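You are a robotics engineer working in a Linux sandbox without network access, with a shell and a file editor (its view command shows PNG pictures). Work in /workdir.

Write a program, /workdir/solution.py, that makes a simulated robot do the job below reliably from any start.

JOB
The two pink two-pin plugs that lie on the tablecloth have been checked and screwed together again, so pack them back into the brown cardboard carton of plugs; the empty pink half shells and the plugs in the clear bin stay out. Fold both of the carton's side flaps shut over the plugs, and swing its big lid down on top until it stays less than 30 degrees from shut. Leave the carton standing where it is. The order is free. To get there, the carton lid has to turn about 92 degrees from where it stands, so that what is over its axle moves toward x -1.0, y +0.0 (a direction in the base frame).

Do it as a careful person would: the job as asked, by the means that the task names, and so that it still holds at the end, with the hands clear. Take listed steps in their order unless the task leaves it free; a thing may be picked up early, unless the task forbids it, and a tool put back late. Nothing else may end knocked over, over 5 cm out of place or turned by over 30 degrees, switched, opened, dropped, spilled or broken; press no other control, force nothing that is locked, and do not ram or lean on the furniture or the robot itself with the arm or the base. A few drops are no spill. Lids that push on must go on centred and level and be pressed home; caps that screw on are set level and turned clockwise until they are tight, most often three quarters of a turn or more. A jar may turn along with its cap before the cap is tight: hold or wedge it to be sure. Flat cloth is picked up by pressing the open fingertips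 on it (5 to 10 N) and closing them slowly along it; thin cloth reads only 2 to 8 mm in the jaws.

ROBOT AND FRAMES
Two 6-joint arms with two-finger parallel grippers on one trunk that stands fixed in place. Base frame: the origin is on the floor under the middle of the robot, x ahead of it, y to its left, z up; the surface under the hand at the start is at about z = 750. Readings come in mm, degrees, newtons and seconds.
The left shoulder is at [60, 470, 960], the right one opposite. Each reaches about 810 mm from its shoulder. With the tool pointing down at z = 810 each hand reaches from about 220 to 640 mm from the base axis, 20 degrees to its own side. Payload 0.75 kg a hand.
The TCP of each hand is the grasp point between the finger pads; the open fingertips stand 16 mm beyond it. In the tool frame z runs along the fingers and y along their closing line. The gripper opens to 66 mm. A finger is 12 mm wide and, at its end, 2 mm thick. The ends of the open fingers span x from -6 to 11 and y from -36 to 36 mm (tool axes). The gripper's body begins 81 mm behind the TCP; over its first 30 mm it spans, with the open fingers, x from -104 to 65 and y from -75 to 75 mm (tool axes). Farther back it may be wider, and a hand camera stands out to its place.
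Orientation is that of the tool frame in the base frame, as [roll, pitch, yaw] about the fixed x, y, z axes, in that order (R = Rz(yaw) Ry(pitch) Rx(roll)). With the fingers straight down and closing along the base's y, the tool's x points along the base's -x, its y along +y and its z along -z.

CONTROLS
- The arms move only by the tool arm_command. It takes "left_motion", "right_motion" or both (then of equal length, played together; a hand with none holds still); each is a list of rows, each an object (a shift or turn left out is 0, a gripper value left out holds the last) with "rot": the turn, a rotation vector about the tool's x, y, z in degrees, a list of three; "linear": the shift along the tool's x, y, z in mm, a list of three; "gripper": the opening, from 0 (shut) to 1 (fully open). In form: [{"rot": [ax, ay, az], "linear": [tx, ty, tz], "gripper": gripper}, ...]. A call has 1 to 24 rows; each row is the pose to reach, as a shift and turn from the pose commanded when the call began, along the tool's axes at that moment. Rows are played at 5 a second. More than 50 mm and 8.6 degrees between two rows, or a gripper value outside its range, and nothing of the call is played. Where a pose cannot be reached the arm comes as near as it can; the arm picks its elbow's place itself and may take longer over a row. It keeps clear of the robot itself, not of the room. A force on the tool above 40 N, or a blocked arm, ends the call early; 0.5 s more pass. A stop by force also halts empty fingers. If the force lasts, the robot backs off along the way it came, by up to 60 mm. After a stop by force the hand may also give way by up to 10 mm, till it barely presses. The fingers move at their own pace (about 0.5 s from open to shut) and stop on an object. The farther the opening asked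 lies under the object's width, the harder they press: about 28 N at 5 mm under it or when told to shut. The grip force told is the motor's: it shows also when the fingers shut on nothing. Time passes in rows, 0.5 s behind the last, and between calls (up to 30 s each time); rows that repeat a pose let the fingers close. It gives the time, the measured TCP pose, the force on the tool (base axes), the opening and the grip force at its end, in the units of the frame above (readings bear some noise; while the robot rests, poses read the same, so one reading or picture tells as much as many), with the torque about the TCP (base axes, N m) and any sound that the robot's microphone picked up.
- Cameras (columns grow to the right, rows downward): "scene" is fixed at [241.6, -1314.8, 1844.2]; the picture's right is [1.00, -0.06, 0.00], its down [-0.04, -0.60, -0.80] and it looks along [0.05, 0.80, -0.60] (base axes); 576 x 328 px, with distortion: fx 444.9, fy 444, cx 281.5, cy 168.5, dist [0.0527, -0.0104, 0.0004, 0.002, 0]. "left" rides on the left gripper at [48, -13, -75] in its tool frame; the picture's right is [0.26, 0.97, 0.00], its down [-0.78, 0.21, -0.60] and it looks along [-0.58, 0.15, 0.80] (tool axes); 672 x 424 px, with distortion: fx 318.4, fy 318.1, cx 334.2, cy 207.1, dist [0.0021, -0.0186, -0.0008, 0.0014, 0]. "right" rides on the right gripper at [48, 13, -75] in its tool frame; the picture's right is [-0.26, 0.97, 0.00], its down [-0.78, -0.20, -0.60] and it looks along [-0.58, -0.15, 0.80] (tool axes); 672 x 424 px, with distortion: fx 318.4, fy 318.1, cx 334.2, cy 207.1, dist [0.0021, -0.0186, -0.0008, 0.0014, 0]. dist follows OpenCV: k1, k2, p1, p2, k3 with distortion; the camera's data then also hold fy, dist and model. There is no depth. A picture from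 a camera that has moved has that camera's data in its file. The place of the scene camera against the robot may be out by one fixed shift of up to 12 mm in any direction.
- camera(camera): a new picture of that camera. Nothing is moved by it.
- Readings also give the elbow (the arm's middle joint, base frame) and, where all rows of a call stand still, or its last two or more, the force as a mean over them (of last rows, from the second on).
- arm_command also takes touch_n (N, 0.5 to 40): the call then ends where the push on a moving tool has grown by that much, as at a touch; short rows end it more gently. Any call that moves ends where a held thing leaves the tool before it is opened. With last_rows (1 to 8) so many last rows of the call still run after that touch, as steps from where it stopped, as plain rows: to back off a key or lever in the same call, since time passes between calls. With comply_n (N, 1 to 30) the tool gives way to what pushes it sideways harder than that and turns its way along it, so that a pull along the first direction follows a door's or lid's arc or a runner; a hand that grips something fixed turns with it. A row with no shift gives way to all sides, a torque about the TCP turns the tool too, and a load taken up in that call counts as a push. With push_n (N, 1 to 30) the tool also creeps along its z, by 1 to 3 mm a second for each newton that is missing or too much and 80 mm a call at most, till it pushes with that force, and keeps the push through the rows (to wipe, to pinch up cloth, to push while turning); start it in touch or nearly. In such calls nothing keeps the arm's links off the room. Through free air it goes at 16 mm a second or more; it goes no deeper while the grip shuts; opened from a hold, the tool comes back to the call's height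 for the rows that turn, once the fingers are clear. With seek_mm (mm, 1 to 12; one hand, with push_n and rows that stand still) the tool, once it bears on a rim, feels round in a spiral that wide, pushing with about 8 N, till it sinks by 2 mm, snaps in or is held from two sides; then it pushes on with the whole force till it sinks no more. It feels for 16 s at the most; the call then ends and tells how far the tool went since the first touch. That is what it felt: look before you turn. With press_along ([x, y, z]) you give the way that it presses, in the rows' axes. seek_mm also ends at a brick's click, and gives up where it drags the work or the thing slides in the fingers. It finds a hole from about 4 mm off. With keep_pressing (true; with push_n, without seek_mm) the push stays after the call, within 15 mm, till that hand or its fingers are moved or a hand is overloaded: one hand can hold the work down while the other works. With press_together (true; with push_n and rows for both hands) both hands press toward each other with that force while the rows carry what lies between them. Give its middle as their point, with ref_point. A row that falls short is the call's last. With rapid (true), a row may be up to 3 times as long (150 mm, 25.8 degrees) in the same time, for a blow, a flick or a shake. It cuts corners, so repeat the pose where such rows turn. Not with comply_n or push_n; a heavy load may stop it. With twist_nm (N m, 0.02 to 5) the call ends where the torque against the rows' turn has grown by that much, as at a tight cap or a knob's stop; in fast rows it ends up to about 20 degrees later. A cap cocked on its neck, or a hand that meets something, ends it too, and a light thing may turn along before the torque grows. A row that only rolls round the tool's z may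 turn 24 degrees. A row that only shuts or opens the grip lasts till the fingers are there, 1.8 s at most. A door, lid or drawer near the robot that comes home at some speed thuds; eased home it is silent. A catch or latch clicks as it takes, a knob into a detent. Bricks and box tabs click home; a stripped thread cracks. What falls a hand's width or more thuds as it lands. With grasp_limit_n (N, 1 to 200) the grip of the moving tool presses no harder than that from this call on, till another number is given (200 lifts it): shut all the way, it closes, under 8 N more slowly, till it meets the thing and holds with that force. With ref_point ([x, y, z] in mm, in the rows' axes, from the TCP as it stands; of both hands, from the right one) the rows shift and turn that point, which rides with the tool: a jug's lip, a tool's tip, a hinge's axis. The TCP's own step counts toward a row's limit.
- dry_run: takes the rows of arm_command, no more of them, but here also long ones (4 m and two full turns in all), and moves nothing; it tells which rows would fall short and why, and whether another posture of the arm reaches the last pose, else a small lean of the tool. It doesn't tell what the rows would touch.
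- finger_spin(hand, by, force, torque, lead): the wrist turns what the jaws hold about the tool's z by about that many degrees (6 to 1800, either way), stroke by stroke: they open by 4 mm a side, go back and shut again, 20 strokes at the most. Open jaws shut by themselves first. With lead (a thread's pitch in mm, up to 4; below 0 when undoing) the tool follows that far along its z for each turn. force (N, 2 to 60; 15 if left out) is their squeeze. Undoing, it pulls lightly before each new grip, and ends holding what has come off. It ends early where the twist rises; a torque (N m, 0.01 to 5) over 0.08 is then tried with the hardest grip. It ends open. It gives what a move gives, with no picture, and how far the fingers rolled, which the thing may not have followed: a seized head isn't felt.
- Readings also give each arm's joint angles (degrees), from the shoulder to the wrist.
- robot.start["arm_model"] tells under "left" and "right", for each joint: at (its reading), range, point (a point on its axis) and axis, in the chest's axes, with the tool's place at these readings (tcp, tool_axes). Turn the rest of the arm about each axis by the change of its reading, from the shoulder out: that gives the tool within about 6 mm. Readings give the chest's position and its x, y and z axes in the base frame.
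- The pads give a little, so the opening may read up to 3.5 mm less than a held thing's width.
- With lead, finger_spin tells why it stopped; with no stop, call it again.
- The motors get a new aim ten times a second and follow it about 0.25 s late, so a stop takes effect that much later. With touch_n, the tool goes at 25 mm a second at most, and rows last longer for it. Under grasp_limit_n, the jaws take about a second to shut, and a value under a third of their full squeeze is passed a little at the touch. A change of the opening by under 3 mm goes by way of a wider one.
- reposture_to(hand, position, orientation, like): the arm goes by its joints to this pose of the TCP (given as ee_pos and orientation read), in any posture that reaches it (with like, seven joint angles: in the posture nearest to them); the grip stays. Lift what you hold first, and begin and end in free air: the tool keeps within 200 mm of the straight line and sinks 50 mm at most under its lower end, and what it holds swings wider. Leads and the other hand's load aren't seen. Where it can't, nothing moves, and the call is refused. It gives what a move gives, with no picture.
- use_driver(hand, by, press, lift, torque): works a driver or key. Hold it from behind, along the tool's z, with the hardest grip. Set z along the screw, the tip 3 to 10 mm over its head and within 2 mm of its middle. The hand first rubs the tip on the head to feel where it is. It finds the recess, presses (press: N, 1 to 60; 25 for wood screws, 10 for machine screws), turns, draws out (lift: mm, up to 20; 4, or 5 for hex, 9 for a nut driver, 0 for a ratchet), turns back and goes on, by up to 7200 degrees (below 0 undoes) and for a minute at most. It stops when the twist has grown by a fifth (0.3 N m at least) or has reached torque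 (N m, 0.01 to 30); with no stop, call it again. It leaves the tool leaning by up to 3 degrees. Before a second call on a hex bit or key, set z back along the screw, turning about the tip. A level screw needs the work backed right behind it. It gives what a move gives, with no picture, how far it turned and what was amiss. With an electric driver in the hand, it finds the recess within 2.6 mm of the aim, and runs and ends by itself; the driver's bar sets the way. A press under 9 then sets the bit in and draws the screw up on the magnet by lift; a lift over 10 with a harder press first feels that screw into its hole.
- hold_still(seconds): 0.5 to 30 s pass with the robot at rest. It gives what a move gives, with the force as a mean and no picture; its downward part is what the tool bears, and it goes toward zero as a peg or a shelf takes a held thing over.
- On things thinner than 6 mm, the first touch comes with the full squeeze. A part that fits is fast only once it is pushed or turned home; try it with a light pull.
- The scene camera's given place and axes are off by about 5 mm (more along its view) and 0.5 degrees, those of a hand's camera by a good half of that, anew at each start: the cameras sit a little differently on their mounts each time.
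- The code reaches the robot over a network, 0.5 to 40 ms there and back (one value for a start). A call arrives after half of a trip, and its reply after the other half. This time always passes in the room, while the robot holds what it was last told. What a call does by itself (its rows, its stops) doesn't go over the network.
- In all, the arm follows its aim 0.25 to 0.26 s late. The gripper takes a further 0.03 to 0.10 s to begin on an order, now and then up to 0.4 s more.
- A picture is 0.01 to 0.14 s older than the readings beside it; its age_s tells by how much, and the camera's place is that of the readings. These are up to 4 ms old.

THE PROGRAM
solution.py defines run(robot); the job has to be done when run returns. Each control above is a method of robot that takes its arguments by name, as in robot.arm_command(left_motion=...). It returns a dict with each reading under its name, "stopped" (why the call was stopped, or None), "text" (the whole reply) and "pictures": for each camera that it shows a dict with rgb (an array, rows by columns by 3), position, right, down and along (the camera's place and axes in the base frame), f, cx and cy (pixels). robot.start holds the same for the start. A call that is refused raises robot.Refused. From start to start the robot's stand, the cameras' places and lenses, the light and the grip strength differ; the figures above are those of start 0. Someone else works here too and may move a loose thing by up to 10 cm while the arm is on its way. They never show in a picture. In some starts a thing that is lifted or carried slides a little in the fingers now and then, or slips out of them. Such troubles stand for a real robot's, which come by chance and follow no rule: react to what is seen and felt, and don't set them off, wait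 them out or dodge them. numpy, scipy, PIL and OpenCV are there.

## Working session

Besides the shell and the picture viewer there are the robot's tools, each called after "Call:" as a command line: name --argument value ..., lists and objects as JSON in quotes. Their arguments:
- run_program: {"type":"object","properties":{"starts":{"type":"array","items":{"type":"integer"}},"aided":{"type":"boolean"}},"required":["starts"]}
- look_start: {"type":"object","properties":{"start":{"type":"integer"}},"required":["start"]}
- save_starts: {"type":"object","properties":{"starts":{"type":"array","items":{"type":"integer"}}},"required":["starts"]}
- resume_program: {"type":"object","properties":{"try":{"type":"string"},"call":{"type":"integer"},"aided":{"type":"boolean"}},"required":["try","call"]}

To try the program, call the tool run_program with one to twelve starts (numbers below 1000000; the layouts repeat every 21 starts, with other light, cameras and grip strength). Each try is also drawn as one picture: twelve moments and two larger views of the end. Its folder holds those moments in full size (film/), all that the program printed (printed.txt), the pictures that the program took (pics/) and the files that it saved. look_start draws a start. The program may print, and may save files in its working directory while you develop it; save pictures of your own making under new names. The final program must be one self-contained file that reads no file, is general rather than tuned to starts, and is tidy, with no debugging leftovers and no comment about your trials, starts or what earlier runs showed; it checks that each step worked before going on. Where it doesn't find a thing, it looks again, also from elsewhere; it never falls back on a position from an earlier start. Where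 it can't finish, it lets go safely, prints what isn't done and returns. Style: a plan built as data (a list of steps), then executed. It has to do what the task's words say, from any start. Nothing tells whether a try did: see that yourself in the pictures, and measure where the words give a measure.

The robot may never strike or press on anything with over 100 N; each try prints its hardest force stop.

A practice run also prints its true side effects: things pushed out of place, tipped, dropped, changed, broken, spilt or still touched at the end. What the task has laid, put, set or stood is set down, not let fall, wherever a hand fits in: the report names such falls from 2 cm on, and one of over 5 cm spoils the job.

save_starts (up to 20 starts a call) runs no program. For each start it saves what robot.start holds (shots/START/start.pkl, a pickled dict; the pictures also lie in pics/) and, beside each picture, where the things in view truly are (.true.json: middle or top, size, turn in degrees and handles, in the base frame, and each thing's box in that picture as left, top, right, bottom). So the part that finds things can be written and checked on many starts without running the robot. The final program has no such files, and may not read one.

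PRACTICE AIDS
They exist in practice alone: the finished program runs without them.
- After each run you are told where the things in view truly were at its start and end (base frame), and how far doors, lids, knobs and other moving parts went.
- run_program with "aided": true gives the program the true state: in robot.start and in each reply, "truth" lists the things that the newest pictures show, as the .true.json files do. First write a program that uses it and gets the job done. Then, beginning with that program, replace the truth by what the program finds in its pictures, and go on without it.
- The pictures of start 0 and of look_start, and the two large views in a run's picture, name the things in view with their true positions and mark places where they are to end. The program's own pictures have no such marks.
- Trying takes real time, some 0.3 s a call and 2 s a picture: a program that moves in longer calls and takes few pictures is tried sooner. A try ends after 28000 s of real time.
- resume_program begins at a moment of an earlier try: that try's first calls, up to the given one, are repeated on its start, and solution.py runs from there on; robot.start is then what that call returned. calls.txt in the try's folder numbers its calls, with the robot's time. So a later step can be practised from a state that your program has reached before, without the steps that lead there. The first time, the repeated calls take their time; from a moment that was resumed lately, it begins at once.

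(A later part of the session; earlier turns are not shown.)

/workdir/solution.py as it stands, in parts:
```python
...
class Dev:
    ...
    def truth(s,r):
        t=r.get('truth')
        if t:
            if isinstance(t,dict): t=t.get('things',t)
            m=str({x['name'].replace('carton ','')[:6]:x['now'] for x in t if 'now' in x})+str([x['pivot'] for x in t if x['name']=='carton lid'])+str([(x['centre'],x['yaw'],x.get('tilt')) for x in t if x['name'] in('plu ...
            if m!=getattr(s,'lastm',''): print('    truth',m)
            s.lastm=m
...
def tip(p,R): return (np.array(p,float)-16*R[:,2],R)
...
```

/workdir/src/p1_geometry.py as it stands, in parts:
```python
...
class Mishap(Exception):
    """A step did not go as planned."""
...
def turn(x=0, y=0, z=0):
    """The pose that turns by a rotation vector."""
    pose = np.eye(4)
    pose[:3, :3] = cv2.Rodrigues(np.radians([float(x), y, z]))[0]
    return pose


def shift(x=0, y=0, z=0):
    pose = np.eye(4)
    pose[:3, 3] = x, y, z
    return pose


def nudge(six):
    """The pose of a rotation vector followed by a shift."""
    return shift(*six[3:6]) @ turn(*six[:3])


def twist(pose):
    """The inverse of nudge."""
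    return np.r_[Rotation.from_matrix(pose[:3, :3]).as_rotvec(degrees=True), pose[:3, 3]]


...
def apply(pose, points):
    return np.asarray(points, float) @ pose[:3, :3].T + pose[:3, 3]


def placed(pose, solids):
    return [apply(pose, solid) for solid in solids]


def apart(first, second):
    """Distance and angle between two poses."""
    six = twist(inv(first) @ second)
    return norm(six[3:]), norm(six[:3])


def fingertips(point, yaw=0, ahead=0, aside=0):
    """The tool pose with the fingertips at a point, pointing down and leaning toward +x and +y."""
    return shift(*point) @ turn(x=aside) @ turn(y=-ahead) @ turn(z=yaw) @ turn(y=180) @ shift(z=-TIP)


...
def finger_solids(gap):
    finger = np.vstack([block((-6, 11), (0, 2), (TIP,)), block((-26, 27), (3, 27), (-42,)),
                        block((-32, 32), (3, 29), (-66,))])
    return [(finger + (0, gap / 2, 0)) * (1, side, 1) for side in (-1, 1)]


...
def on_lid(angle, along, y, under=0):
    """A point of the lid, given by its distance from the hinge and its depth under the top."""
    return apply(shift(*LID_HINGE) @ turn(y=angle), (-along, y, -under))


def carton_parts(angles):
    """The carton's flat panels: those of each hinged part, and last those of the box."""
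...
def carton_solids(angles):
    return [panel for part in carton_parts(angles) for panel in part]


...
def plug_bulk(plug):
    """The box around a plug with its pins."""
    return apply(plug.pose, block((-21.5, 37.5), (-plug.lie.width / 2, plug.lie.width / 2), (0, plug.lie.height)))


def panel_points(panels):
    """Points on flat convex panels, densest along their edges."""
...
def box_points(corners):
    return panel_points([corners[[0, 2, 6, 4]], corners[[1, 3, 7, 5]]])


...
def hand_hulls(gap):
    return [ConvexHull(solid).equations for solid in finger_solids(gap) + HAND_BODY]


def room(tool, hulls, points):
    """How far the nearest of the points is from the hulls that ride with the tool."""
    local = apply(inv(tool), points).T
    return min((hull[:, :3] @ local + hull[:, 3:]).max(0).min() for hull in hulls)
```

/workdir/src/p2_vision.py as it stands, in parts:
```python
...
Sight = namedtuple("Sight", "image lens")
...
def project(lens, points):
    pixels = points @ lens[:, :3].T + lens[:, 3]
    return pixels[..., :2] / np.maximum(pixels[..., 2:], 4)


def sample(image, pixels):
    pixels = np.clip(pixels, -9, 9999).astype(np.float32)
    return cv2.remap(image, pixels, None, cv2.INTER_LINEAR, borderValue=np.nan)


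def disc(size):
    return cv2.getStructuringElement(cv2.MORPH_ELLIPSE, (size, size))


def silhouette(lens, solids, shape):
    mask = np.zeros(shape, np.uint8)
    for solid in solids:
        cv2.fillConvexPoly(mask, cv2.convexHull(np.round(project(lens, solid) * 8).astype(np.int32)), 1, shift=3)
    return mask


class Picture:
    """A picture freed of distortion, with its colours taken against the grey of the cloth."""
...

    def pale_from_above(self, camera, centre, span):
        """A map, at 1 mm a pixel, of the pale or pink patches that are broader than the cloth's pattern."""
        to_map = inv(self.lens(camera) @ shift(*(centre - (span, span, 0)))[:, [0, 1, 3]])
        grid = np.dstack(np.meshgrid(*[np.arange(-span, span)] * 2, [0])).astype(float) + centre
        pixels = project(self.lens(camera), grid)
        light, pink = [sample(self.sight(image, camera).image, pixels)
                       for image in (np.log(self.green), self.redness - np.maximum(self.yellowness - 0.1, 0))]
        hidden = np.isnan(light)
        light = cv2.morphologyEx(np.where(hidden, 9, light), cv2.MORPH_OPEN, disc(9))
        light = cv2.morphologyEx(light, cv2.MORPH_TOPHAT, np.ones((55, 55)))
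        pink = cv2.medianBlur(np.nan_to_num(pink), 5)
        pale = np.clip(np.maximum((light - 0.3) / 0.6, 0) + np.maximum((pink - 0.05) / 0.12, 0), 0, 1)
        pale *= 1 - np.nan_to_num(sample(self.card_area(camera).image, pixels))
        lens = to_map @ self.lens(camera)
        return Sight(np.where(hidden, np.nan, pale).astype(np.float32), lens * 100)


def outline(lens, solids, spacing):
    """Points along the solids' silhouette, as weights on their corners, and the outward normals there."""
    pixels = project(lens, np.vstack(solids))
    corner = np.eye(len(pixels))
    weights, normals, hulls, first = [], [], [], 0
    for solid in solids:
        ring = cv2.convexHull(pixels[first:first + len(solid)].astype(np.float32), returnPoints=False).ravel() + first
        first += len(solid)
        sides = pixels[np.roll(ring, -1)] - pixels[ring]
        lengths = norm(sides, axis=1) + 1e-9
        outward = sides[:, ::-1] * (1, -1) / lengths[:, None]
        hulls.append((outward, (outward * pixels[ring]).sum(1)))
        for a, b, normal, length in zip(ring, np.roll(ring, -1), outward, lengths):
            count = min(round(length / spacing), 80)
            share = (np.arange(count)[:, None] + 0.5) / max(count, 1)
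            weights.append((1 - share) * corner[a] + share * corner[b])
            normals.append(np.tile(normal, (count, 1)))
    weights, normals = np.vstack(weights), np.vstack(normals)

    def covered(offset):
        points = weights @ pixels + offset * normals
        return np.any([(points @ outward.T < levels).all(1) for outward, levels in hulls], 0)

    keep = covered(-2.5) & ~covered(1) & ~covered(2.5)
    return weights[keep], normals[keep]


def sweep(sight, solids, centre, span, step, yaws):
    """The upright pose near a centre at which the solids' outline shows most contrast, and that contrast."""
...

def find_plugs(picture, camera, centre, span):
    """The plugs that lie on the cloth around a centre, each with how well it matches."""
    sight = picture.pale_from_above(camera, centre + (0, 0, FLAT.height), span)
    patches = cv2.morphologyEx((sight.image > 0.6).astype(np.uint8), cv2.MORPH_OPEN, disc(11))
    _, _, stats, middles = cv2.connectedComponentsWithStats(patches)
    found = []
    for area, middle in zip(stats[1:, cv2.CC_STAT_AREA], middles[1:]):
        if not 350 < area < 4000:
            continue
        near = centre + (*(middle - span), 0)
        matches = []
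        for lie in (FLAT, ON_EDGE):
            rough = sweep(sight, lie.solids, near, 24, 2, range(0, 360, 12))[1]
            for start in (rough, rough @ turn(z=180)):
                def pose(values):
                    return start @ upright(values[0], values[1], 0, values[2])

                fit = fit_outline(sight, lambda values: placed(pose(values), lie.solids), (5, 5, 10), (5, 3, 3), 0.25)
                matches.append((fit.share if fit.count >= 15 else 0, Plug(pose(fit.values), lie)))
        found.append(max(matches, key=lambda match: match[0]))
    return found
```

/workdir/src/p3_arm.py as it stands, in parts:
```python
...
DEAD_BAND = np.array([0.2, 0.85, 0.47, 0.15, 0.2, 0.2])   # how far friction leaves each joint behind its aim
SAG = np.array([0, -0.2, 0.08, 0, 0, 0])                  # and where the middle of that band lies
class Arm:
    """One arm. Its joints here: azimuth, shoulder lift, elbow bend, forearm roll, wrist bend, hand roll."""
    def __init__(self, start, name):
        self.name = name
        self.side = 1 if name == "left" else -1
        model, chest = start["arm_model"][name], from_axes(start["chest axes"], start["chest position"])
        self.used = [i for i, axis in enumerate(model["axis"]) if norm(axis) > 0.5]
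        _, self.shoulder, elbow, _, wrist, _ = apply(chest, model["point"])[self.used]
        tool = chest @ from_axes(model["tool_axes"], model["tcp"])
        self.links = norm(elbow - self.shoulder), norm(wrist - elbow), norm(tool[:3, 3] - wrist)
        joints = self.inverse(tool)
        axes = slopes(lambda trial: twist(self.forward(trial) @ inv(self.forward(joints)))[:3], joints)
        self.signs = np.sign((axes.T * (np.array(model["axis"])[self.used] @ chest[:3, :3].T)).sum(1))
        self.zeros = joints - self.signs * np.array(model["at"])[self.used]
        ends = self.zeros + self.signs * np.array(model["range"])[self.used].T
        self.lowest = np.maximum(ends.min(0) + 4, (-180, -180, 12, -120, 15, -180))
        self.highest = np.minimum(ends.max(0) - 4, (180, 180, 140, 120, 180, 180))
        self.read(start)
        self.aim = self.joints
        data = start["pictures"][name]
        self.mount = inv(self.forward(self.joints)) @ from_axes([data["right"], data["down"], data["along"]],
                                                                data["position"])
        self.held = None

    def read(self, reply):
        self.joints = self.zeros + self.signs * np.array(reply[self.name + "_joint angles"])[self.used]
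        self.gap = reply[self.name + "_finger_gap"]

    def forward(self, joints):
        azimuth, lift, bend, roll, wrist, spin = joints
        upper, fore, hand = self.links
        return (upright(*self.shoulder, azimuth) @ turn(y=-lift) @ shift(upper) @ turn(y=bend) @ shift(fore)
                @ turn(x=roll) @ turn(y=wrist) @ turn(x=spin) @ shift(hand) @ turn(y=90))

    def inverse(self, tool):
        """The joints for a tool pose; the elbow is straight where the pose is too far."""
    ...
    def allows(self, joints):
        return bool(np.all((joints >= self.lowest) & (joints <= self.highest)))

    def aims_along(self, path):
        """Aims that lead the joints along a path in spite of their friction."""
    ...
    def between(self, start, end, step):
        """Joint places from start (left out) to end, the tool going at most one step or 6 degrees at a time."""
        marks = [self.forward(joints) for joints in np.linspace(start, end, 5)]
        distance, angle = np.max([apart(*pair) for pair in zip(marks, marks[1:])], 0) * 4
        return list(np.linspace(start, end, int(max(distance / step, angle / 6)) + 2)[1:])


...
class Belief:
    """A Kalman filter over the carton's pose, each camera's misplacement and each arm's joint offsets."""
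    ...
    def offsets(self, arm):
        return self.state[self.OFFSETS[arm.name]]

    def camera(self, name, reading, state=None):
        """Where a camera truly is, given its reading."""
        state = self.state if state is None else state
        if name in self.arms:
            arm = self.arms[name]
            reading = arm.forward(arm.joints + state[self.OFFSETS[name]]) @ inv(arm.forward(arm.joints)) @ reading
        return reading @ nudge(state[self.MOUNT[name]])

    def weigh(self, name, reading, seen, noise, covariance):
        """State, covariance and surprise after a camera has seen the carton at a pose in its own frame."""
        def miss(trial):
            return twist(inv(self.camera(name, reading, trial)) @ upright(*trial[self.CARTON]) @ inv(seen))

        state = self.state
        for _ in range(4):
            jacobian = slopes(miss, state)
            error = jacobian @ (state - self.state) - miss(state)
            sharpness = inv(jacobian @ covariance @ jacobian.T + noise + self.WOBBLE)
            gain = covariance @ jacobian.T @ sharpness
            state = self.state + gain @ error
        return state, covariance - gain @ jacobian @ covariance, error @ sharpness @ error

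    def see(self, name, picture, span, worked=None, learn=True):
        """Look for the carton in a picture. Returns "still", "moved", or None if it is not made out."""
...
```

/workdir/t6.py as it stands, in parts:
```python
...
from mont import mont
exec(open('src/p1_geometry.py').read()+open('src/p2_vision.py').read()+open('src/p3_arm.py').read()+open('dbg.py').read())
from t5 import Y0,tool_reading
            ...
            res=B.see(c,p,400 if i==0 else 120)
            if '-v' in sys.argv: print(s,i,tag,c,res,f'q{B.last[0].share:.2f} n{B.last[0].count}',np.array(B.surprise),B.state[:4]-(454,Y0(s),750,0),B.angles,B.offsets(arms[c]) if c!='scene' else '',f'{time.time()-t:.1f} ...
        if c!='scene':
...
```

View /workdir/v/a.png

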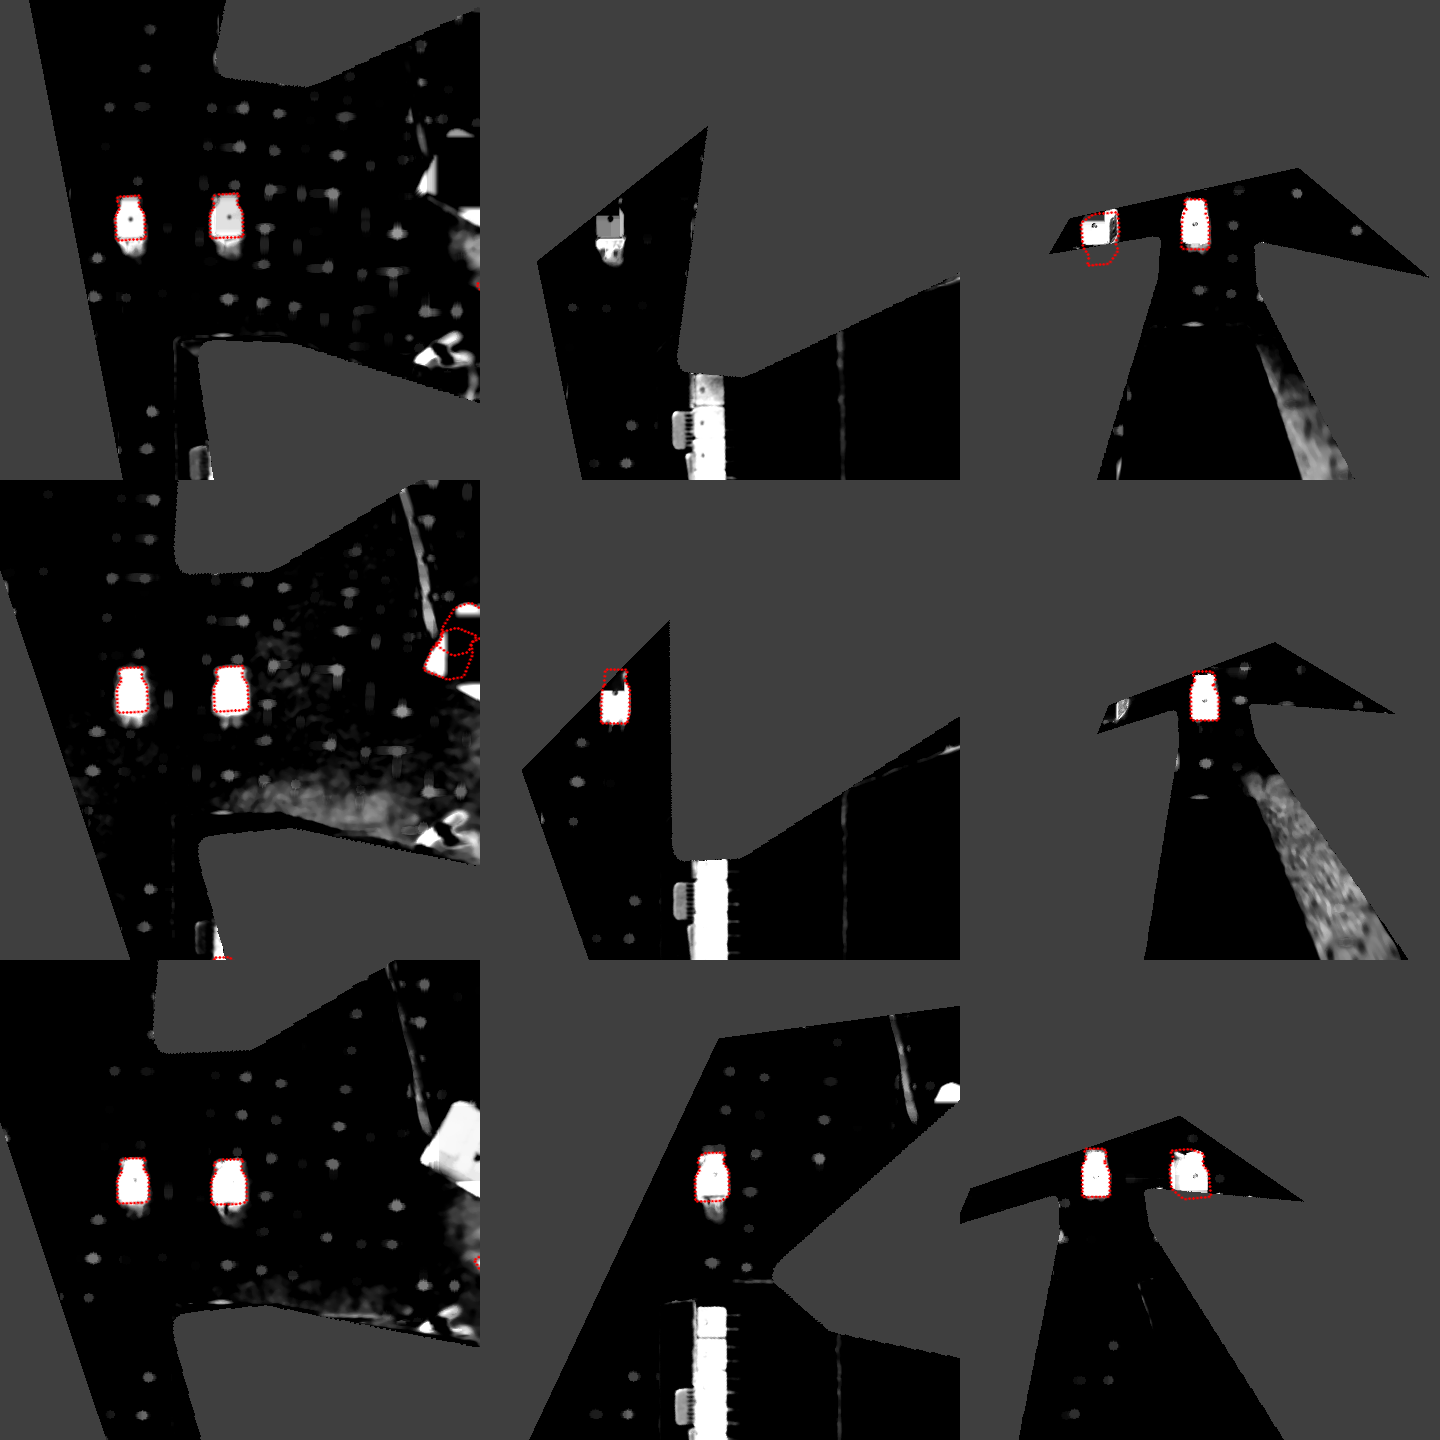

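```bash
cd /workdir && python3 - <<'E'
import re
s=open('src/p2_vision.py').read()
a=s.index('    def pale_from_above'); b=s.index('def outline(')
s=s[:a]+'''    def pale_from_above(self, camera, centre, span, hiding):
        """A map, at 1 mm a pixel, of the pale patches that are broader than the cloth's pattern."""
        lens = self.lens(camera)
        light = self.sight(np.log(self.green) + self.redness, camera).image
        light[cv2.dilate(silhouette(lens, hiding, light.shape), disc(5)) > 0] = np.nan
        steps = np.arange(-span, span)
        light = sample(light, project(lens, np.dstack(np.meshgrid(steps, steps, [0])) + centre))
        hidden = np.isnan(light)
        light[hidden] = 0 if hidden.all() else np.median(light[~hidden])
        light = cv2.morphologyEx(light, cv2.MORPH_OPEN, disc(9))
        cloth = cv2.medianBlur(np.clip(light * 40, 0, 255).astype(np.uint8), 85) / 40
        pale = np.where(hidden, np.nan, np.clip((light - cloth - 0.15) / 0.6, 0, 1))
        to_map = inv(lens @ shift(*(centre - (span, span, 0)))[:, [0, 1, 3]])
        return Sight(pale.astype(np.float32), 100 * to_map @ lens)


'''+s[b:]
a=s.index('def find_plugs')
s=s[:a]+'''def match_plug(sight, near):
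    """The plug that best explains a pale patch, and the contrast along its outline."""
    matches = []
    for lie, half in product((FLAT, ON_EDGE), (0, 180)):
        _, rough = sweep(sight, lie.solids, near, 18, 3, range(half, half + 180, 12))
        yaw = np.degrees(np.arctan2(rough[1, 0], rough[0, 0]))
        contrast, pose = sweep(sight, lie.solids, rough[:3, 3], 5, 1, yaw + np.arange(-9, 10, 3))
        matches.append((contrast, Plug(pose, lie)))
    return max(matches, key=lambda match: match[0])


def find_plugs(picture, camera, centre, span, hiding):
    """What looks like a plug on the cloth around a centre, each with how well it matches."""
    sight = picture.pale_from_above(camera, centre + (0, 0, FLAT.height), span, hiding)
    patches = cv2.morphologyEx((sight.image > 0.5).astype(np.uint8), cv2.MORPH_OPEN, disc(11))
    _, _, stats, middles = cv2.connectedComponentsWithStats(patches)
    return [match_plug(sight, centre + (*(middle - span), 0))
            for area, middle in zip(stats[1:, cv2.CC_STAT_AREA], middles[1:]) if 350 < area < 4000]


'''
open('src/p2_vision.py','w').write(s)
E
cat > src/p4_job.py <<'E'
# ---------------------------------------------------------------- moving and looking

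# Ways to look at the carton: distance, then yaw, lean ahead and lean inward of the hand.
CLOSE_VIEWS = [(300, 45, 0, 5), (300, 0, 20, 8), (310, 90, 0, 15), (340, 20, 15, 18), (340, 65, 5, 20), (380, 45, 15, 20)]
WATCH_VIEWS = [(430, 60, 5, 12), (430, 45, 15, 20), (380, 45, 0, 5), (480, 60, 15, 25)]
Option = namedtuple("Option", "cost arm poses gap")


class Job:
    """The robot, and what it knows about the things on the table."""

    def __init__(self, robot):
        self.robot = robot
        self.arms = {name: Arm(robot.start, name) for name in ("right", "left")}
        self.belief = Belief(self.arms, (400, 0))
        self.loose = []        # plugs seen on the cloth
        self.packed = []       # plugs set down in the carton, in its frame
        self.slipped = 0       # plugs that left the fingers above the carton

    def other(self, arm):
        return self.arms["left" if arm.name == "right" else "right"]

    def tool(self, arm):
        return arm.forward(arm.joints + self.belief.offsets(arm))

    def joints_for(self, arm, tool):
        return arm.inverse(tool) - self.belief.offsets(arm)

    def obstacles(self, parts=slice(None), plugs=None):
        """Points on the carton's parts and on the plugs."""
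        carton = self.belief.carton
        points = [apply(carton, panel_points(part)) for part in carton_parts(self.belief.angles)[parts]]
        points += [apply(carton, box_points(plug_bulk(plug))) for plug in self.packed]
        return np.vstack(points + [box_points(plug_bulk(plug)) for plug in (self.loose if plugs is None else plugs)])

    def hulls(self, arm, gap):
        return hand_hulls(round(gap)) + ([ConvexHull(plug_bulk(arm.held)).equations] if arm.held else [])

    def choose(self, options, obstacles, enough=12):
        """The option within reach that best weighs its cost against the room that it leaves around the hand."""
        best, best_score = None, -np.inf
        for option in sorted(options, key=lambda option: option.cost):
            if enough - option.cost <= best_score:
                break
            joints = [self.joints_for(option.arm, pose) for pose in option.poses]
            if all(map(option.arm.allows, joints)):
                hulls = self.hulls(option.arm, option.gap)
                free = min(room(pose, hulls, obstacles) for pose in option.poses)
                stretch = max(0, 25 - min(each[2] for each in joints))
                score = min(free, enough) - option.cost - 0.15 * stretch
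                if free > 0 and score > best_score:
                    best, best_score = option, score
        if best is None:
            raise Mishap("there is no way within reach that leaves room for the hand")
        return best

    def command(self, arm, rows):
        reply = self.robot.arm_command(**{arm.name + "_motion": rows})
        for each in self.arms.values():
            each.read(reply)
        return reply

    def play(self, arm, aims):
        """Send the arm through these aims, and make sure that it followed and still has its load."""
        steps = [arm.aim]
        for aim in aims + aims[-1:]:
            steps += arm.between(steps[-1], aim, 42)
        for first in range(1, len(steps), 24):
            part = steps[first:first + 24]
            rows = [twist(inv(arm.forward(arm.aim)) @ arm.forward(aim)).tolist() for aim in part]
            reply = self.command(arm, [{"rot": row[:3], "linear": row[3:]} for row in rows])
            halted = reply["stopped"] or apart(arm.forward(arm.joints), arm.forward(part[-1]))[0] > 45
            arm.aim = arm.joints if halted else part[-1]
            arm.in_step = arm.in_step and not halted
            if arm.held and halted:
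                self.grip(arm, 0)
            if arm.held and arm.gap < arm.held.lie.width / 2:
                arm.held = None
                x, y, _ = apply(inv(self.belief.carton), self.tool(arm)[:3, 3])
                self.slipped += abs(x) < HALF_DEPTH + 50 and abs(y) < HALF_WIDTH + 50
                raise Mishap("the plug slipped out of the fingers")
            if halted:
                raise Mishap(f"the {arm.name} arm was stopped ({reply['stopped'] or 'it fell short'})")

    def grip(self, arm, gap):
        self.command(arm, [{"gripper": gap / OPEN}] * 2)

    def get_in_step(self, arm):
        """Rows count from the pose last commanded, which is unknown at the start and after a stop: set it anew."""
        tool = arm.forward(arm.joints)
        try:
            arm.read(self.robot.reposture_to(hand=arm.name, position=tool[:3, 3].tolist(),
                                             orientation=Rotation.from_matrix(tool[:3, :3]).as_euler("xyz", True).tolist(),
                                             like=arm.readings))
            arm.aim, arm.in_step = arm.inverse(tool), True
        except self.robot.Refused:
            pass

    def line(self, arm, poses, step):
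        """Move the tool straight from pose to pose."""
        path, before = [], self.tool(arm)
        for pose in poses:
            change = twist(inv(before) @ pose)
            count = int(max(norm(change[3:]) / step, norm(change[:3]) / 5)) + 1
            path += [self.joints_for(arm, before @ nudge(change * (i + 1) / count)) for i in range(count)]
            before = pose
        self.play(arm, arm.aims_along(path))

    def settle(self, arm, pose):
        """Take out what friction has left of the way to a pose."""
        joints = self.joints_for(arm, pose)
        for _ in range(2):
            if apart(self.tool(arm), pose)[0] > 1.5:
                error = joints - arm.joints
                lead = np.sign(error) * np.maximum(DEAD_BAND, np.sign(error) * (arm.aim - arm.joints + SAG))
                self.play(arm, [np.where(abs(error) > 0.08, joints + lead - SAG, arm.aim)])

    def travel(self, arm, pose):
        """Swing the arm to a pose, lifting it at either end as far as it takes to clear everything."""
        goal = self.joints_for(arm, pose)
        obstacles, hulls = self.obstacles(), self.hulls(arm, arm.gap)
        ends = np.array([self.tool(arm)[:3, 3], pose[:3, 3]])

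        def free(joints):
            tool = arm.forward(joints + self.belief.offsets(arm))
            near_an_end = max(0, 25 - norm(ends - tool[:3, 3], axis=1).min() / 2)
            return min(room(tool, hulls, obstacles), tool[2, 3] - self.belief.carton[2, 3] - 45) + near_an_end

        def lifted(joints, angle):
            return np.minimum(joints + angle * np.array([0, 1, 0, 0, 1, 0]), np.maximum(arm.highest, joints))

        best, most = None, -15
        for first, last in sorted(product((0, 5, 10, 15, 22), repeat=2), key=sum):
            corners = [arm.joints, lifted(arm.joints, first), lifted(goal, last), goal]
            legs = [(start, end) for start, end in zip(corners, corners[1:]) if np.any(start != end)]
            least = min(free(joints) for start, end in legs for joints in arm.between(start, end, 20))
            if least > most:
                best, most = legs, least
            if most > 22:
                break
        if best is None:
            raise Mishap(f"there is no clear way for the {arm.name} hand")
        for start, end in best:
            self.play(arm, arm.aims_along(arm.between(start, end, 30)))

    def viewpoints(self, arm, target, views, above_middle=0.07):
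        """The tool poses within reach from which the hand's camera has these views of a target."""
        poses = []
        for distance, yaw, ahead, inward in views:
            tool = fingertips((0, 0, 0), -arm.side * yaw, ahead, -arm.side * inward)
            poses.append(shift(*(target - apply(tool @ arm.mount, (0, -above_middle * distance, distance)))) @ tool)
        return [pose for pose in poses if arm.allows(self.joints_for(arm, pose))]

    def carton_viewpoints(self, arm, views):
        return self.viewpoints(arm, apply(self.belief.carton, (0, 0, RIM - 12)), views)

    def rest(self, arm):
        """Put the arm out of the other's way, where its camera watches the carton."""
        poses = self.carton_viewpoints(arm, WATCH_VIEWS) + [fingertips((300, arm.side * 300, TABLE + 270))]
        if apart(self.tool(arm), poses[0])[0] > 40:
            self.travel(arm, poses[0])
        if not arm.held and arm.gap < OPEN - 4:
            self.grip(arm, OPEN)
        if not arm.in_step:
            self.get_in_step(arm)

    def visit(self, arm, pose):
        self.rest(self.other(arm))
        self.travel(arm, pose)

    def picture(self, name):
        data = self.robot.camera(camera=name)["pictures"][name]
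        if name not in self.arms:
            return Picture(data)
        arm = self.arms[name]
        return Picture(data, placed(inv(arm.mount), finger_solids(arm.gap) + ([plug_bulk(arm.held)] if arm.held else [])))

    def see_carton(self, name, span=130, **how):
        return self.belief.see(name, self.picture(name), span, **how)

    def study_carton(self, arm, views, times=1, worked=None):
        """Look at the carton from one place after another until it has been made out so many times."""
        seen = 0
        for view in views:
            for pose in self.carton_viewpoints(arm, [view]):
                self.visit(arm, pose)
                seen += self.see_carton(arm.name, worked=worked) is not None
                if seen == times:
                    return
        if not seen:
            raise Mishap(f"the {arm.name} camera cannot make out the carton")

    def approach(self, plan):
        """Go to the first pose of the option that plan() picks, and plan anew if the carton was moved meanwhile."""
        for _ in range(ATTEMPTS):
            option = plan()
            self.rest(self.other(option.arm))
            if not option.arm.held and option.arm.gap > 2:
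                self.grip(option.arm, 0)
            self.travel(option.arm, option.poses[0])
            if (self.see_carton(self.other(option.arm).name, learn=False)
                    or self.see_carton("scene", learn=False)) != "moved":
                return option
        raise Mishap("the carton does not stay in its place")

    def see_plugs(self, arm, centre, span, least):
        """The plugs within the arms' reach that the hand's camera shows on the cloth, nearest to the centre first."""
        picture, carton = self.picture(arm.name), self.belief.carton
        centre = np.r_[centre[:2], carton[2, 3]]
        found = find_plugs(picture, self.belief.camera(arm.name, picture.reading), centre, span,
                           placed(carton, carton_solids(self.belief.angles)))
        self.last_found = found
        plugs = [plug for contrast, plug in found if contrast > least and self.within_reach(plug.pose[:3, 3])]
        return sorted(plugs, key=lambda plug: norm(plug.pose[:3, 3] - centre))

    def within_reach(self, point):
        return any(norm((point - arm.shoulder)[:2]) < sum(arm.links[:2]) + 25 for arm in self.arms.values())


E
cat > src/p5_steps.py <<'E'
# ---------------------------------------------------------------- the steps

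# Where to look for plugs, from the carton's middle.
SEARCH_SPOTS = [(-60, -220), (-60, 220), (-170, -60), (-170, 60), (60, -200), (60, 200),
                (-170, -260), (-170, 260), (0, -370), (0, 370)]
GRASP_AHEAD = 13      # the fingertips' place along a plug, from its middle toward the pins
SLOT_X = -19          # a packed plug's middle, over the row along the front wall


def find_carton(job):
    """Find the carton on the table, and move both hands to where they watch it."""
    def found():
        return any(job.see_carton(name, span=400) for name in ("scene", "left", "right"))

    for ahead in (None, 250, 380):
        for arm in job.arms.values() if ahead else ():
            job.travel(arm, fingertips((ahead, arm.side * 260, TABLE + 300), -arm.side * 40))
        if found():
            for arm in job.arms.values():
                job.rest(arm)
            return
    raise Mishap("no camera shows the carton")


def gauge_arm(job, name):
    """Learn how the arm's readings are off, from views of the carton with the wrist turned differently."""
    job.study_carton(job.arms[name], WATCH_VIEWS[:1] + CLOSE_VIEWS, times=4)


def search_cloth(job):
    """Look over the cloth until plugs show, beginning where one was seen last."""
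    spots = [apply(job.belief.carton, (*spot, 0)) for spot in SEARCH_SPOTS]
    for spot in [plug.pose[:3, 3] for plug in job.loose[:1]] + spots:
        arm = min(job.arms.values(), key=lambda arm: norm(spot - arm.shoulder))
        for pose in job.viewpoints(arm, spot, [(380, 20, 0, 0), (380, 45, 10, 10), (380, 90, 0, 0)], 0.15)[:1]:
            job.visit(arm, pose)
            job.loose = job.see_plugs(arm, spot, 250, 0.4)
            if job.loose:
                return job.loose
    return []


def grasp_options(job, plug):
    """Ways to take a plug by its sides: look from behind, stand over it, close on it."""
    for arm, flip, lean, tilt, gap in product(job.arms.values(), (0, 180), (18, 10, 25, 0, -10, -20), (0, -10, 10),
                                              (OPEN, plug.lie.width + 22, plug.lie.width + 12)):
        grasp = plug.pose @ fingertips((GRASP_AHEAD * (lean + 36) / 54, 0, 2 + abs(lean) / 9), flip, lean, tilt)
        cost = abs(lean - 18) / 8 + abs(tilt) / 2 + (OPEN - gap) / 8 + flip / 90
        yield Option(cost, arm, [grasp @ shift(25, 0, -80), shift(z=30) @ grasp, grasp], gap)


def pick_up(job):
    """Take a loose plug, after a last look at it from just above. Returns the arm that holds it."""
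    plug = job.loose[0]
    for _ in range(ATTEMPTS):
        option = job.choose(grasp_options(job, plug), job.obstacles(plugs=job.loose[1:]))
        arm = option.arm
        job.visit(arm, option.poses[0])
        if arm.gap < OPEN - 4:
            job.grip(arm, OPEN)
        planned, seen = plug, job.see_plugs(arm, plug.pose[:3, 3], 110, 0.5)
        if not seen or apart(planned.pose, seen[0].pose)[0] > 45:
            raise Mishap("the plug is not where it was")
        plug = job.loose[0] = seen[0]
        distance, angle = apart(planned.pose, plug.pose)
        if distance < 10 and angle < 12 and plug.lie is planned.lie:
            break
    else:
        raise Mishap("the plug is not made out clearly")
    _, above, grasp = [plug.pose @ inv(planned.pose) @ pose for pose in option.poses]
    if option.gap < OPEN:
        job.grip(arm, option.gap)
    job.line(arm, [above], 15)
    job.settle(arm, above)
    job.line(arm, [grasp], 7)
    if job.tool(arm)[2, 3] > grasp[2, 3] + 8:
        job.line(arm, [above], 10)
        raise Mishap("the fingers came down on something")
    job.settle(arm, grasp)
    job.grip(arm, 0)
    if not -6 < arm.gap - plug.lie.width < 3:
        job.grip(arm, option.gap)
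        job.line(arm, [above], 10)
        raise Mishap("the fingers did not close on the plug's sides")
    in_hand = inv(job.tool(arm)) @ job.loose.pop(0).pose
    arm.held = Plug(shift(y=-in_hand[1, 3]) @ in_hand, plug.lie)
    arm.taken_from = grasp
    job.line(arm, [above], 10)
    return arm


def packing_options(job, arm, slot):
    """Ways to lay the held plug on the row: come in over the front wall, stand over the place, go down."""
    for x, y, yaw, ahead, aside in product((SLOT_X, SLOT_X + 6, SLOT_X + 14), range(-50, 51, 6), (0, 180),
                                           (0, 7, -7, 14, 22), (0, 7, -7, 14, -14, 22, -22)):
        lying = shift(x, y, ROW_TOP) @ turn(x=aside) @ turn(y=-ahead) @ turn(z=yaw)
        sunk = ROW_TOP - apply(lying, np.vstack(arm.held.lie.solids))[:, 2].min()
        tool = job.belief.carton @ shift(z=sunk) @ lying @ inv(arm.held.pose)
        cost = abs(y - slot) / 8 + (x - SLOT_X) / 5 + abs(ahead) / 5 + abs(aside) / 6 + yaw / 60
        poses = [shift(-50, 0, 72) @ tool, shift(z=60) @ tool, shift(z=30) @ tool, tool]
        yield Option(cost, arm, poses, arm.held.lie.width + 9)


def set_down(job, arm, slot):
    """Lay the held plug on the row in the carton and draw the fingers out."""
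    option = job.approach(lambda: job.choose(packing_options(job, arm, slot), job.obstacles(), enough=9))
    _, above, _, down = option.poses
    job.line(arm, [above], 15)
    job.settle(arm, above)
    job.line(arm, [shift(z=-3) @ down], 7)
    if job.tool(arm)[2, 3] > down[2, 3] + 22:
        job.line(arm, [above], 10)
        raise Mishap("the plug came down on something")
    job.packed.append(Plug(inv(job.belief.carton) @ job.tool(arm) @ arm.held.pose, arm.held.lie))
    arm.held = None
    job.grip(arm, option.gap)
    job.line(arm, [above], 10)


def pack_plug(job, slot):
    """Move one plug from the cloth into the carton."""
    holding = [arm for arm in job.arms.values() if arm.held]
    if holding or search_cloth(job):
        set_down(job, holding[0] if holding else pick_up(job), slot)
    elif job.slipped:
        job.slipped -= 1
        print("A plug slipped out above the carton and is not on the cloth, so it is taken to lie inside.")
    else:
        raise Mishap("no loose plug is to be seen")


def folding_options(job, flap):
    """Ways to push a flap in from outside with shut fingers and to press it down."""
    side = FLAP_SIDE[flap]
    stroke = [(-45, 75), (-45, 30), (15, 25), (28, 12), (28, -9)]      # inside the hinge, above the rim
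    for arm, x, ahead, inward in product(job.arms.values(), (-9, -20, -30), (8, 18, 0), (15, 25, 35)):
        poses = [job.belief.carton @ fingertips((x, side * (HALF_WIDTH - inside), RIM + above), -side * 90, ahead,
                                                -side * inward) for inside, above in stroke]
        yield Option(abs(x + 9) / 8 + abs(ahead - 8) / 8 + (inward - 15) / 6 + 20 * (arm.side != side), arm, poses, 0)


def fold_flap(job, flap):
    """Fold one side flap down; the fingertips must meet it at the height of the rim."""
    option = job.approach(lambda: job.choose(folding_options(job, flap), job.obstacles(slice(LID, LID + 1)), enough=20))
    arm = option.arm
    job.line(arm, option.poses[1:2], 12)
    job.line(arm, option.poses[2:], 6)
    pressed_to = apply(inv(job.belief.carton) @ job.tool(arm), (0, 0, TIP))[2] - RIM
    job.belief.angles[flap] = 0
    job.line(arm, [shift(z=60) @ option.poses[-1]], 12)
    job.rest(arm)
    job.study_carton(arm, WATCH_VIEWS + CLOSE_VIEWS, worked=flap)
    if pressed_to > 9 or job.belief.angles[flap] > 25:
        raise Mishap("the flap is not down")


def shutting_options(job):
    """Ways to reach behind the lid with shut fingers and to follow its arc down."""
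    start = max(job.belief.angles[LID], 60) + 20
    for arm, y, ahead, inward in product(job.arms.values(), (50, 65, 30), (5, 15, 25), (35, 45, 55)):
        radius = 85 if arm.side > 0 else 80
        poses = [job.belief.carton @ fingertips(on_lid(angle, radius, arm.side * y, -4), -arm.side * 90, ahead,
                                                -arm.side * inward) for angle in np.linspace(start, 7, 14)]
        above = shift(0, arm.side * 25, 60) @ poses[0]
        far = norm(poses[0][:3, 3] - arm.shoulder)
        yield Option(abs(y - 50) / 10 + (ahead - 5) / 5 + (inward - 35) / 6 + far / 40, arm, [above] + poses, 0)


def shut_lid(job):
    """Swing the lid down onto the flaps, then measure its angle in a picture."""
    option = job.approach(lambda: job.choose(shutting_options(job), job.obstacles(slice(LID))))
    arm = option.arm
    job.line(arm, option.poses[1:2], 12)
    job.line(arm, option.poses[2:], 7)
    job.belief.angles[LID] = 15
    job.line(arm, [shift(z=60) @ option.poses[-1]], 12)
    job.rest(arm)
    job.study_carton(arm, WATCH_VIEWS + CLOSE_VIEWS, worked=LID)
    if job.belief.angles[LID] > 24:
        raise Mishap(f"the lid stands {job.belief.angles[LID]:.0f} degrees open")


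def withdraw(job):
    """Set down a plug that is still held where it was taken from, and move both hands clear."""
    for arm in job.arms.values():
        if arm.held:
            above = shift(z=40) @ arm.taken_from
            job.visit(arm, above)
            job.line(arm, [arm.taken_from], 7)
            arm.held = None
            job.grip(arm, OPEN)
            job.line(arm, [above], 10)
    for arm in job.arms.values():
        job.rest(arm)


Step = namedtuple("Step", "name action arguments")
PLAN = [
    Step("find the carton", find_carton, ()),
    Step("gauge the left arm", gauge_arm, ("left",)),
    Step("gauge the right arm", gauge_arm, ("right",)),
    Step("pack the first plug", pack_plug, (10,)),
    Step("pack the second plug", pack_plug, (-38,)),
    Step("fold the narrow flap", fold_flap, (NARROW,)),
    Step("fold the wide flap", fold_flap, (WIDE,)),
    Step("shut the lid", shut_lid, ()),
    Step("move the hands clear", withdraw, ()),
]


def carry_out(job, step):
    """Try a step until it has worked, a few times at most."""
    for _ in range(ATTEMPTS + 2):
        try:
            step.action(job, *step.arguments)
            return True
        except (Mishap, job.robot.Refused) as problem:
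            print(f"{step.name}: {problem}")
    return False


def run(robot):
    job = Job(robot)
    for number, step in enumerate(PLAN):
        if not carry_out(job, step):
            carry_out(job, PLAN[-1])
            print("Not done:", ", ".join(step.name for step in PLAN[number:-1] or [step]))
            return
    print("Done: both plugs are packed, the flaps are folded and the lid is shut.")
E
python3 - <<'E'
s=open('/workdir/src/p3_arm.py').read()
s=s.replace('''        self.aim = self.joints
''','''        self.aim, self.in_step = self.joints, False
''').replace('''        self.held = None
''','''        self.held = self.taken_from = None
''').replace('''        self.joints = self.zeros + self.signs * np.array(reply[self.name + "_joint angles"])[self.used]
''','''        self.readings = [float(angle) for angle in reply[self.name + "_joint angles"]]
        self.joints = self.zeros + self.signs * np.array(self.readings)[self.used]
''')
open('/workdir/src/p3_arm.py','w').write(s)
E
cat > src/z_dev.py <<'E'


# ======================= development wrapper =======================
import pickle, traceback, time
np.set_printoptions(precision=1, suppress=True, linewidth=200)
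_LOG=[]; _TXT=[]
def note(*a): _TXT.append(' '.join(str(x) for x in a))
def _truth(r):
    t=r.get('truth')
    if isinstance(t,dict): t=t.get('things',t)
    return t or []
class Spy:
    def __init__(s,robot): s.r=robot; s.start=robot.start; s.Refused=robot.Refused; s.last=robot.start; _LOG.append(('start',{},robot.start)); s.m=''
    def __getattr__(s,name):
        def call(**kw):
            try: r=getattr(s.r,name)(**kw)
            except s.Refused as e: note('REFUSED',name,e); _LOG.append((name,kw,str(e))); raise
            _LOG.append((name,kw,r))
            if name!='camera':
                s.last=r
                odd=[l for l in r['text'].split('\n') if 'reach' in l or 'short' in l or 'sound' in l.lower() or 'heard' in l]
                if r['stopped'] or odd: note('  #%d'%(len(_LOG)-1),'STOP',r['stopped'],odd)
            t=_truth(r)
            if t:
                m=str({x['name'].replace('carton ','')[:6]:x['now'] for x in t if 'now' in x})+str([x['pivot'] for x in t if x['name']=='carton lid'])+str([(x['centre'],x['yaw'],x.get('tilt')) for x in t if x['name']=='plug cover'])
                if m!=s.m: note('      truth',m)
                s.m=m
            return r
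        return call
def _wrap(cls,name,after):
    f=getattr(cls,name)
    def g(self,*a,**k):
        r=f(self,*a,**k); after(self,r,*a,**k); return r
    setattr(cls,name,g)
def _yaw(T): return round(float(np.degrees(np.arctan2(T[1,0],T[0,0]))))
def _tip(job,arm): return apply(job.tool(arm),(0,0,TIP))
def _mv(kind):
    def after(job,r,arm,p,*a):
        p=p[-1] if isinstance(p,list) else p
        note(f'#{len(_LOG)-1} t{job.robot.last["clock"]:.0f}',kind,arm.name,'tip',_tip(job,arm),'err',job.tool(arm)[:3,3]-p[:3,3],'q',np.round(arm.joints).astype(int),'F',job.robot.last[arm.name+'_force'])
    return after
for _k in('line','settle','travel'): _wrap(Job,_k,_mv(_k))
_wrap(Job,'grip',lambda job,r,arm,gap:note(f'#{len(_LOG)-1} grip',arm.name,gap,'->',arm.gap))
_wrap(Job,'get_in_step',lambda job,r,arm:note(f'#{len(_LOG)-1} t{job.robot.last["clock"]:.0f} sync',arm.name,np.round(arm.joints-arm.aim,2).tolist()))
def _sc(B,r,name,*a,**k):
    note(f'#{len(_LOG)-1} see',name,r,f'q{B.last[0].share:.2f} n{B.last[0].count}',np.array(getattr(B,'surprise',0)),'C',B.state[:4],'fit',B.last[2],'off',B.state[B.OFFSETS[name]] if name!='scene' else '',k or '')
    _LOG[-1][1].update(state=B.state.copy(),last=(B.last[1],B.last[2]),result=r)
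_wrap(Belief,'see',_sc)
def _sp(job,r,arm,centre,span,least):
    note(f'#{len(_LOG)-1} plugs',[(round(float(c),2),p.lie.width,np.round(p.pose[:2,3]).astype(int).tolist(),_yaw(p.pose)) for c,p in job.last_found])
    _LOG[-1][1].update(state=job.belief.state.copy(),angles=job.belief.angles.copy(),centre=centre,span=span,found=[(c,p.pose,p.lie.width) for c,p in job.last_found])
_wrap(Job,'see_plugs',_sp)
def _ch(job,o,options,obstacles,**k):
    T=inv(job.belief.carton)@o.poses[-1]
    note('choose',o.arm.name,f'cost {o.cost:.1f} gap {o.gap} room {min(room(p,job.hulls(o.arm,o.gap),obstacles) for p in o.poses):.1f}','tip(C)',apply(T,(0,0,TIP)),'z',np.round(T[:3,2],2).tolist(),'bend',round(min(job.joints_for(o.arm,p)[2] for p in o.poses)))
_wrap(Job,'choose',_ch)
_carry=carry_out
def carry_out(job,step):
    note('==',step.name); return _carry(job,step)
_print=print
def print(*a): note('PRINT',*a); _print(*a)
_run=run
def run(robot):
    try: _run(Spy(robot))
    except Exception: print(traceback.format_exc()[-1500:])
    finally:
        open('notes.txt','w').write('\n'.join(_TXT)+'\n'); pickle.dump(_LOG,open('log.pkl','wb'))
E
cat > build.sh <<'E'
#!/bin/sh
cd /workdir; cat src/p[1-5]_*.py > core.py
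if [ "$1" = final ]; then cp core.py solution.py; else cat core.py src/z_dev.py $1 > solution.py; fi
python3 -c "import solution" && wc -l core.py
E
chmod +x build.sh; ./build.sh
```

```text
971 core.py
```

Call:
run_program --starts '[4]' --aided true

```text
start 4: the program ran to its end; ended at 192 s after 122 calls; force stops 2, the hardest at 61 N; side effects: none; picture: runs/008_start4/film.png
truly, at the start (base frame, mm): upper-row plug middle [450.0, -222.0, 754.0], turned 0.0 degrees; upper-row plug middle [350.0, -222.0, 754.0], turned 0.0 degrees; narrow carton flap middle [454.0, -97.0, 863.0], turned to 103.2 degrees (shut 0.0, open 120.0); wide carton flap middle [453.0, 99.0, 868.0], turned to 105.4 degrees (shut 0.0, open 120.0); carton lid middle [528.0, 2.0, 900.0], turned to 106.6 degrees (shut 0.0, open 150.0); carton lock tab middle [391.0, -9.0, 843.0], turned to 165.1 degrees (shut 0.0, open 120.0); new pink plug middle [429.0, 68.0, 795.0], turned -90.0 degrees; new pink plug middle [429.0, 40.0, 795.0], turned -90.0 degrees; new pink plug middle [429.0, 12.0, 795.0], turned -90.0 degrees; plug cover middle [350.0, -222.0, 762.0], turned 0.0 degrees; new pink plug middle [430.0, -16.0, 795.0], turned -90.0 degrees; new pink plug middle [430.0, -74.0, 795.0], turned -90.0 degrees; plug pin middle [344.0, -199.0, 757.0], turned 0.0 degrees; plug pin middle [356.0, -199.0, 757.0], turned 0.0 degrees; new pink plug middle [430.0, -45.0, 795.0], turned -90.0 degrees; cardboard divider middle [453.0, -1.0, 786.0], turned -90.0 degrees
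truly, at the end (base frame, mm): upper-row plug middle [436.0, -56.0, 807.0], turned -91.0 degrees; upper-row plug middle [437.0, -3.0, 807.0], turned -87.0 degrees; narrow carton flap middle [458.0, -75.0, 842.0], turned to -0.0 degrees (shut 0.0, open 120.0); wide carton flap middle [457.0, 59.0, 842.0], turned to -0.0 degrees (shut 0.0, open 120.0); carton lid middle [457.0, -3.0, 858.0], turned to 13.3 degrees (shut 0.0, open 150.0); carton lock tab middle [395.0, -15.0, 843.0], turned to 165.1 degrees (shut 0.0, open 120.0); plug cover middle [436.0, -56.0, 815.0], turned -91.0 degrees; new pink plug middle [434.0, -79.0, 795.0], turned -90.0 degrees; new pink plug middle [434.0, 64.0, 795.0], turned -90.0 degrees; plug pin middle [458.0, -63.0, 809.0], turned -92.0 degrees; new pink plug middle [435.0, -49.0, 795.0], turned -90.0 degrees; new pink plug middle [434.0, 36.0, 795.0], turned -90.0 degrees; plug cover middle [437.0, -3.0, 815.0], turned -87.0 degrees; new pink plug middle [435.0, -21.0, 795.0], turned -90.0 degrees; new pink plug middle [434.0, 7.0, 795.0], turned -90.0 degrees; plug pin middle [459.0, 5.0, 809.0], turned -88.0 degrees
truly, parts that move: narrow carton flap turns from 0 (shut) to 120 (open) degrees: 103.2 at the start, -0 to 119.6 on the way, -0 at the end; wide carton flap turns from 0 (shut) to 120 (open) degrees: 105.4 at the start, -0 to 105.4 on the way, -0 at the end; carton lid turns from 0 (shut) to 150 (open) degrees: 106.6 at the start, 13 to 106.7 on the way, 13.3 at the end; carton lock tab turns from 0 (shut) to 120 (open) degrees: 165.1 at the start, 165.1 to 165.1 on the way, 165.1 at the end
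pack the first plug: the fingers did not close on the plug's sides
pack the first plug: the right arm was stopped (stopped in row 2 (right hand): the force on the tool passed its limit at 40 N (the readings are from after the stop); the commanded pose is now the measured one)
Done: both plugs are packed, the flaps are folded and the lid is shut.
```

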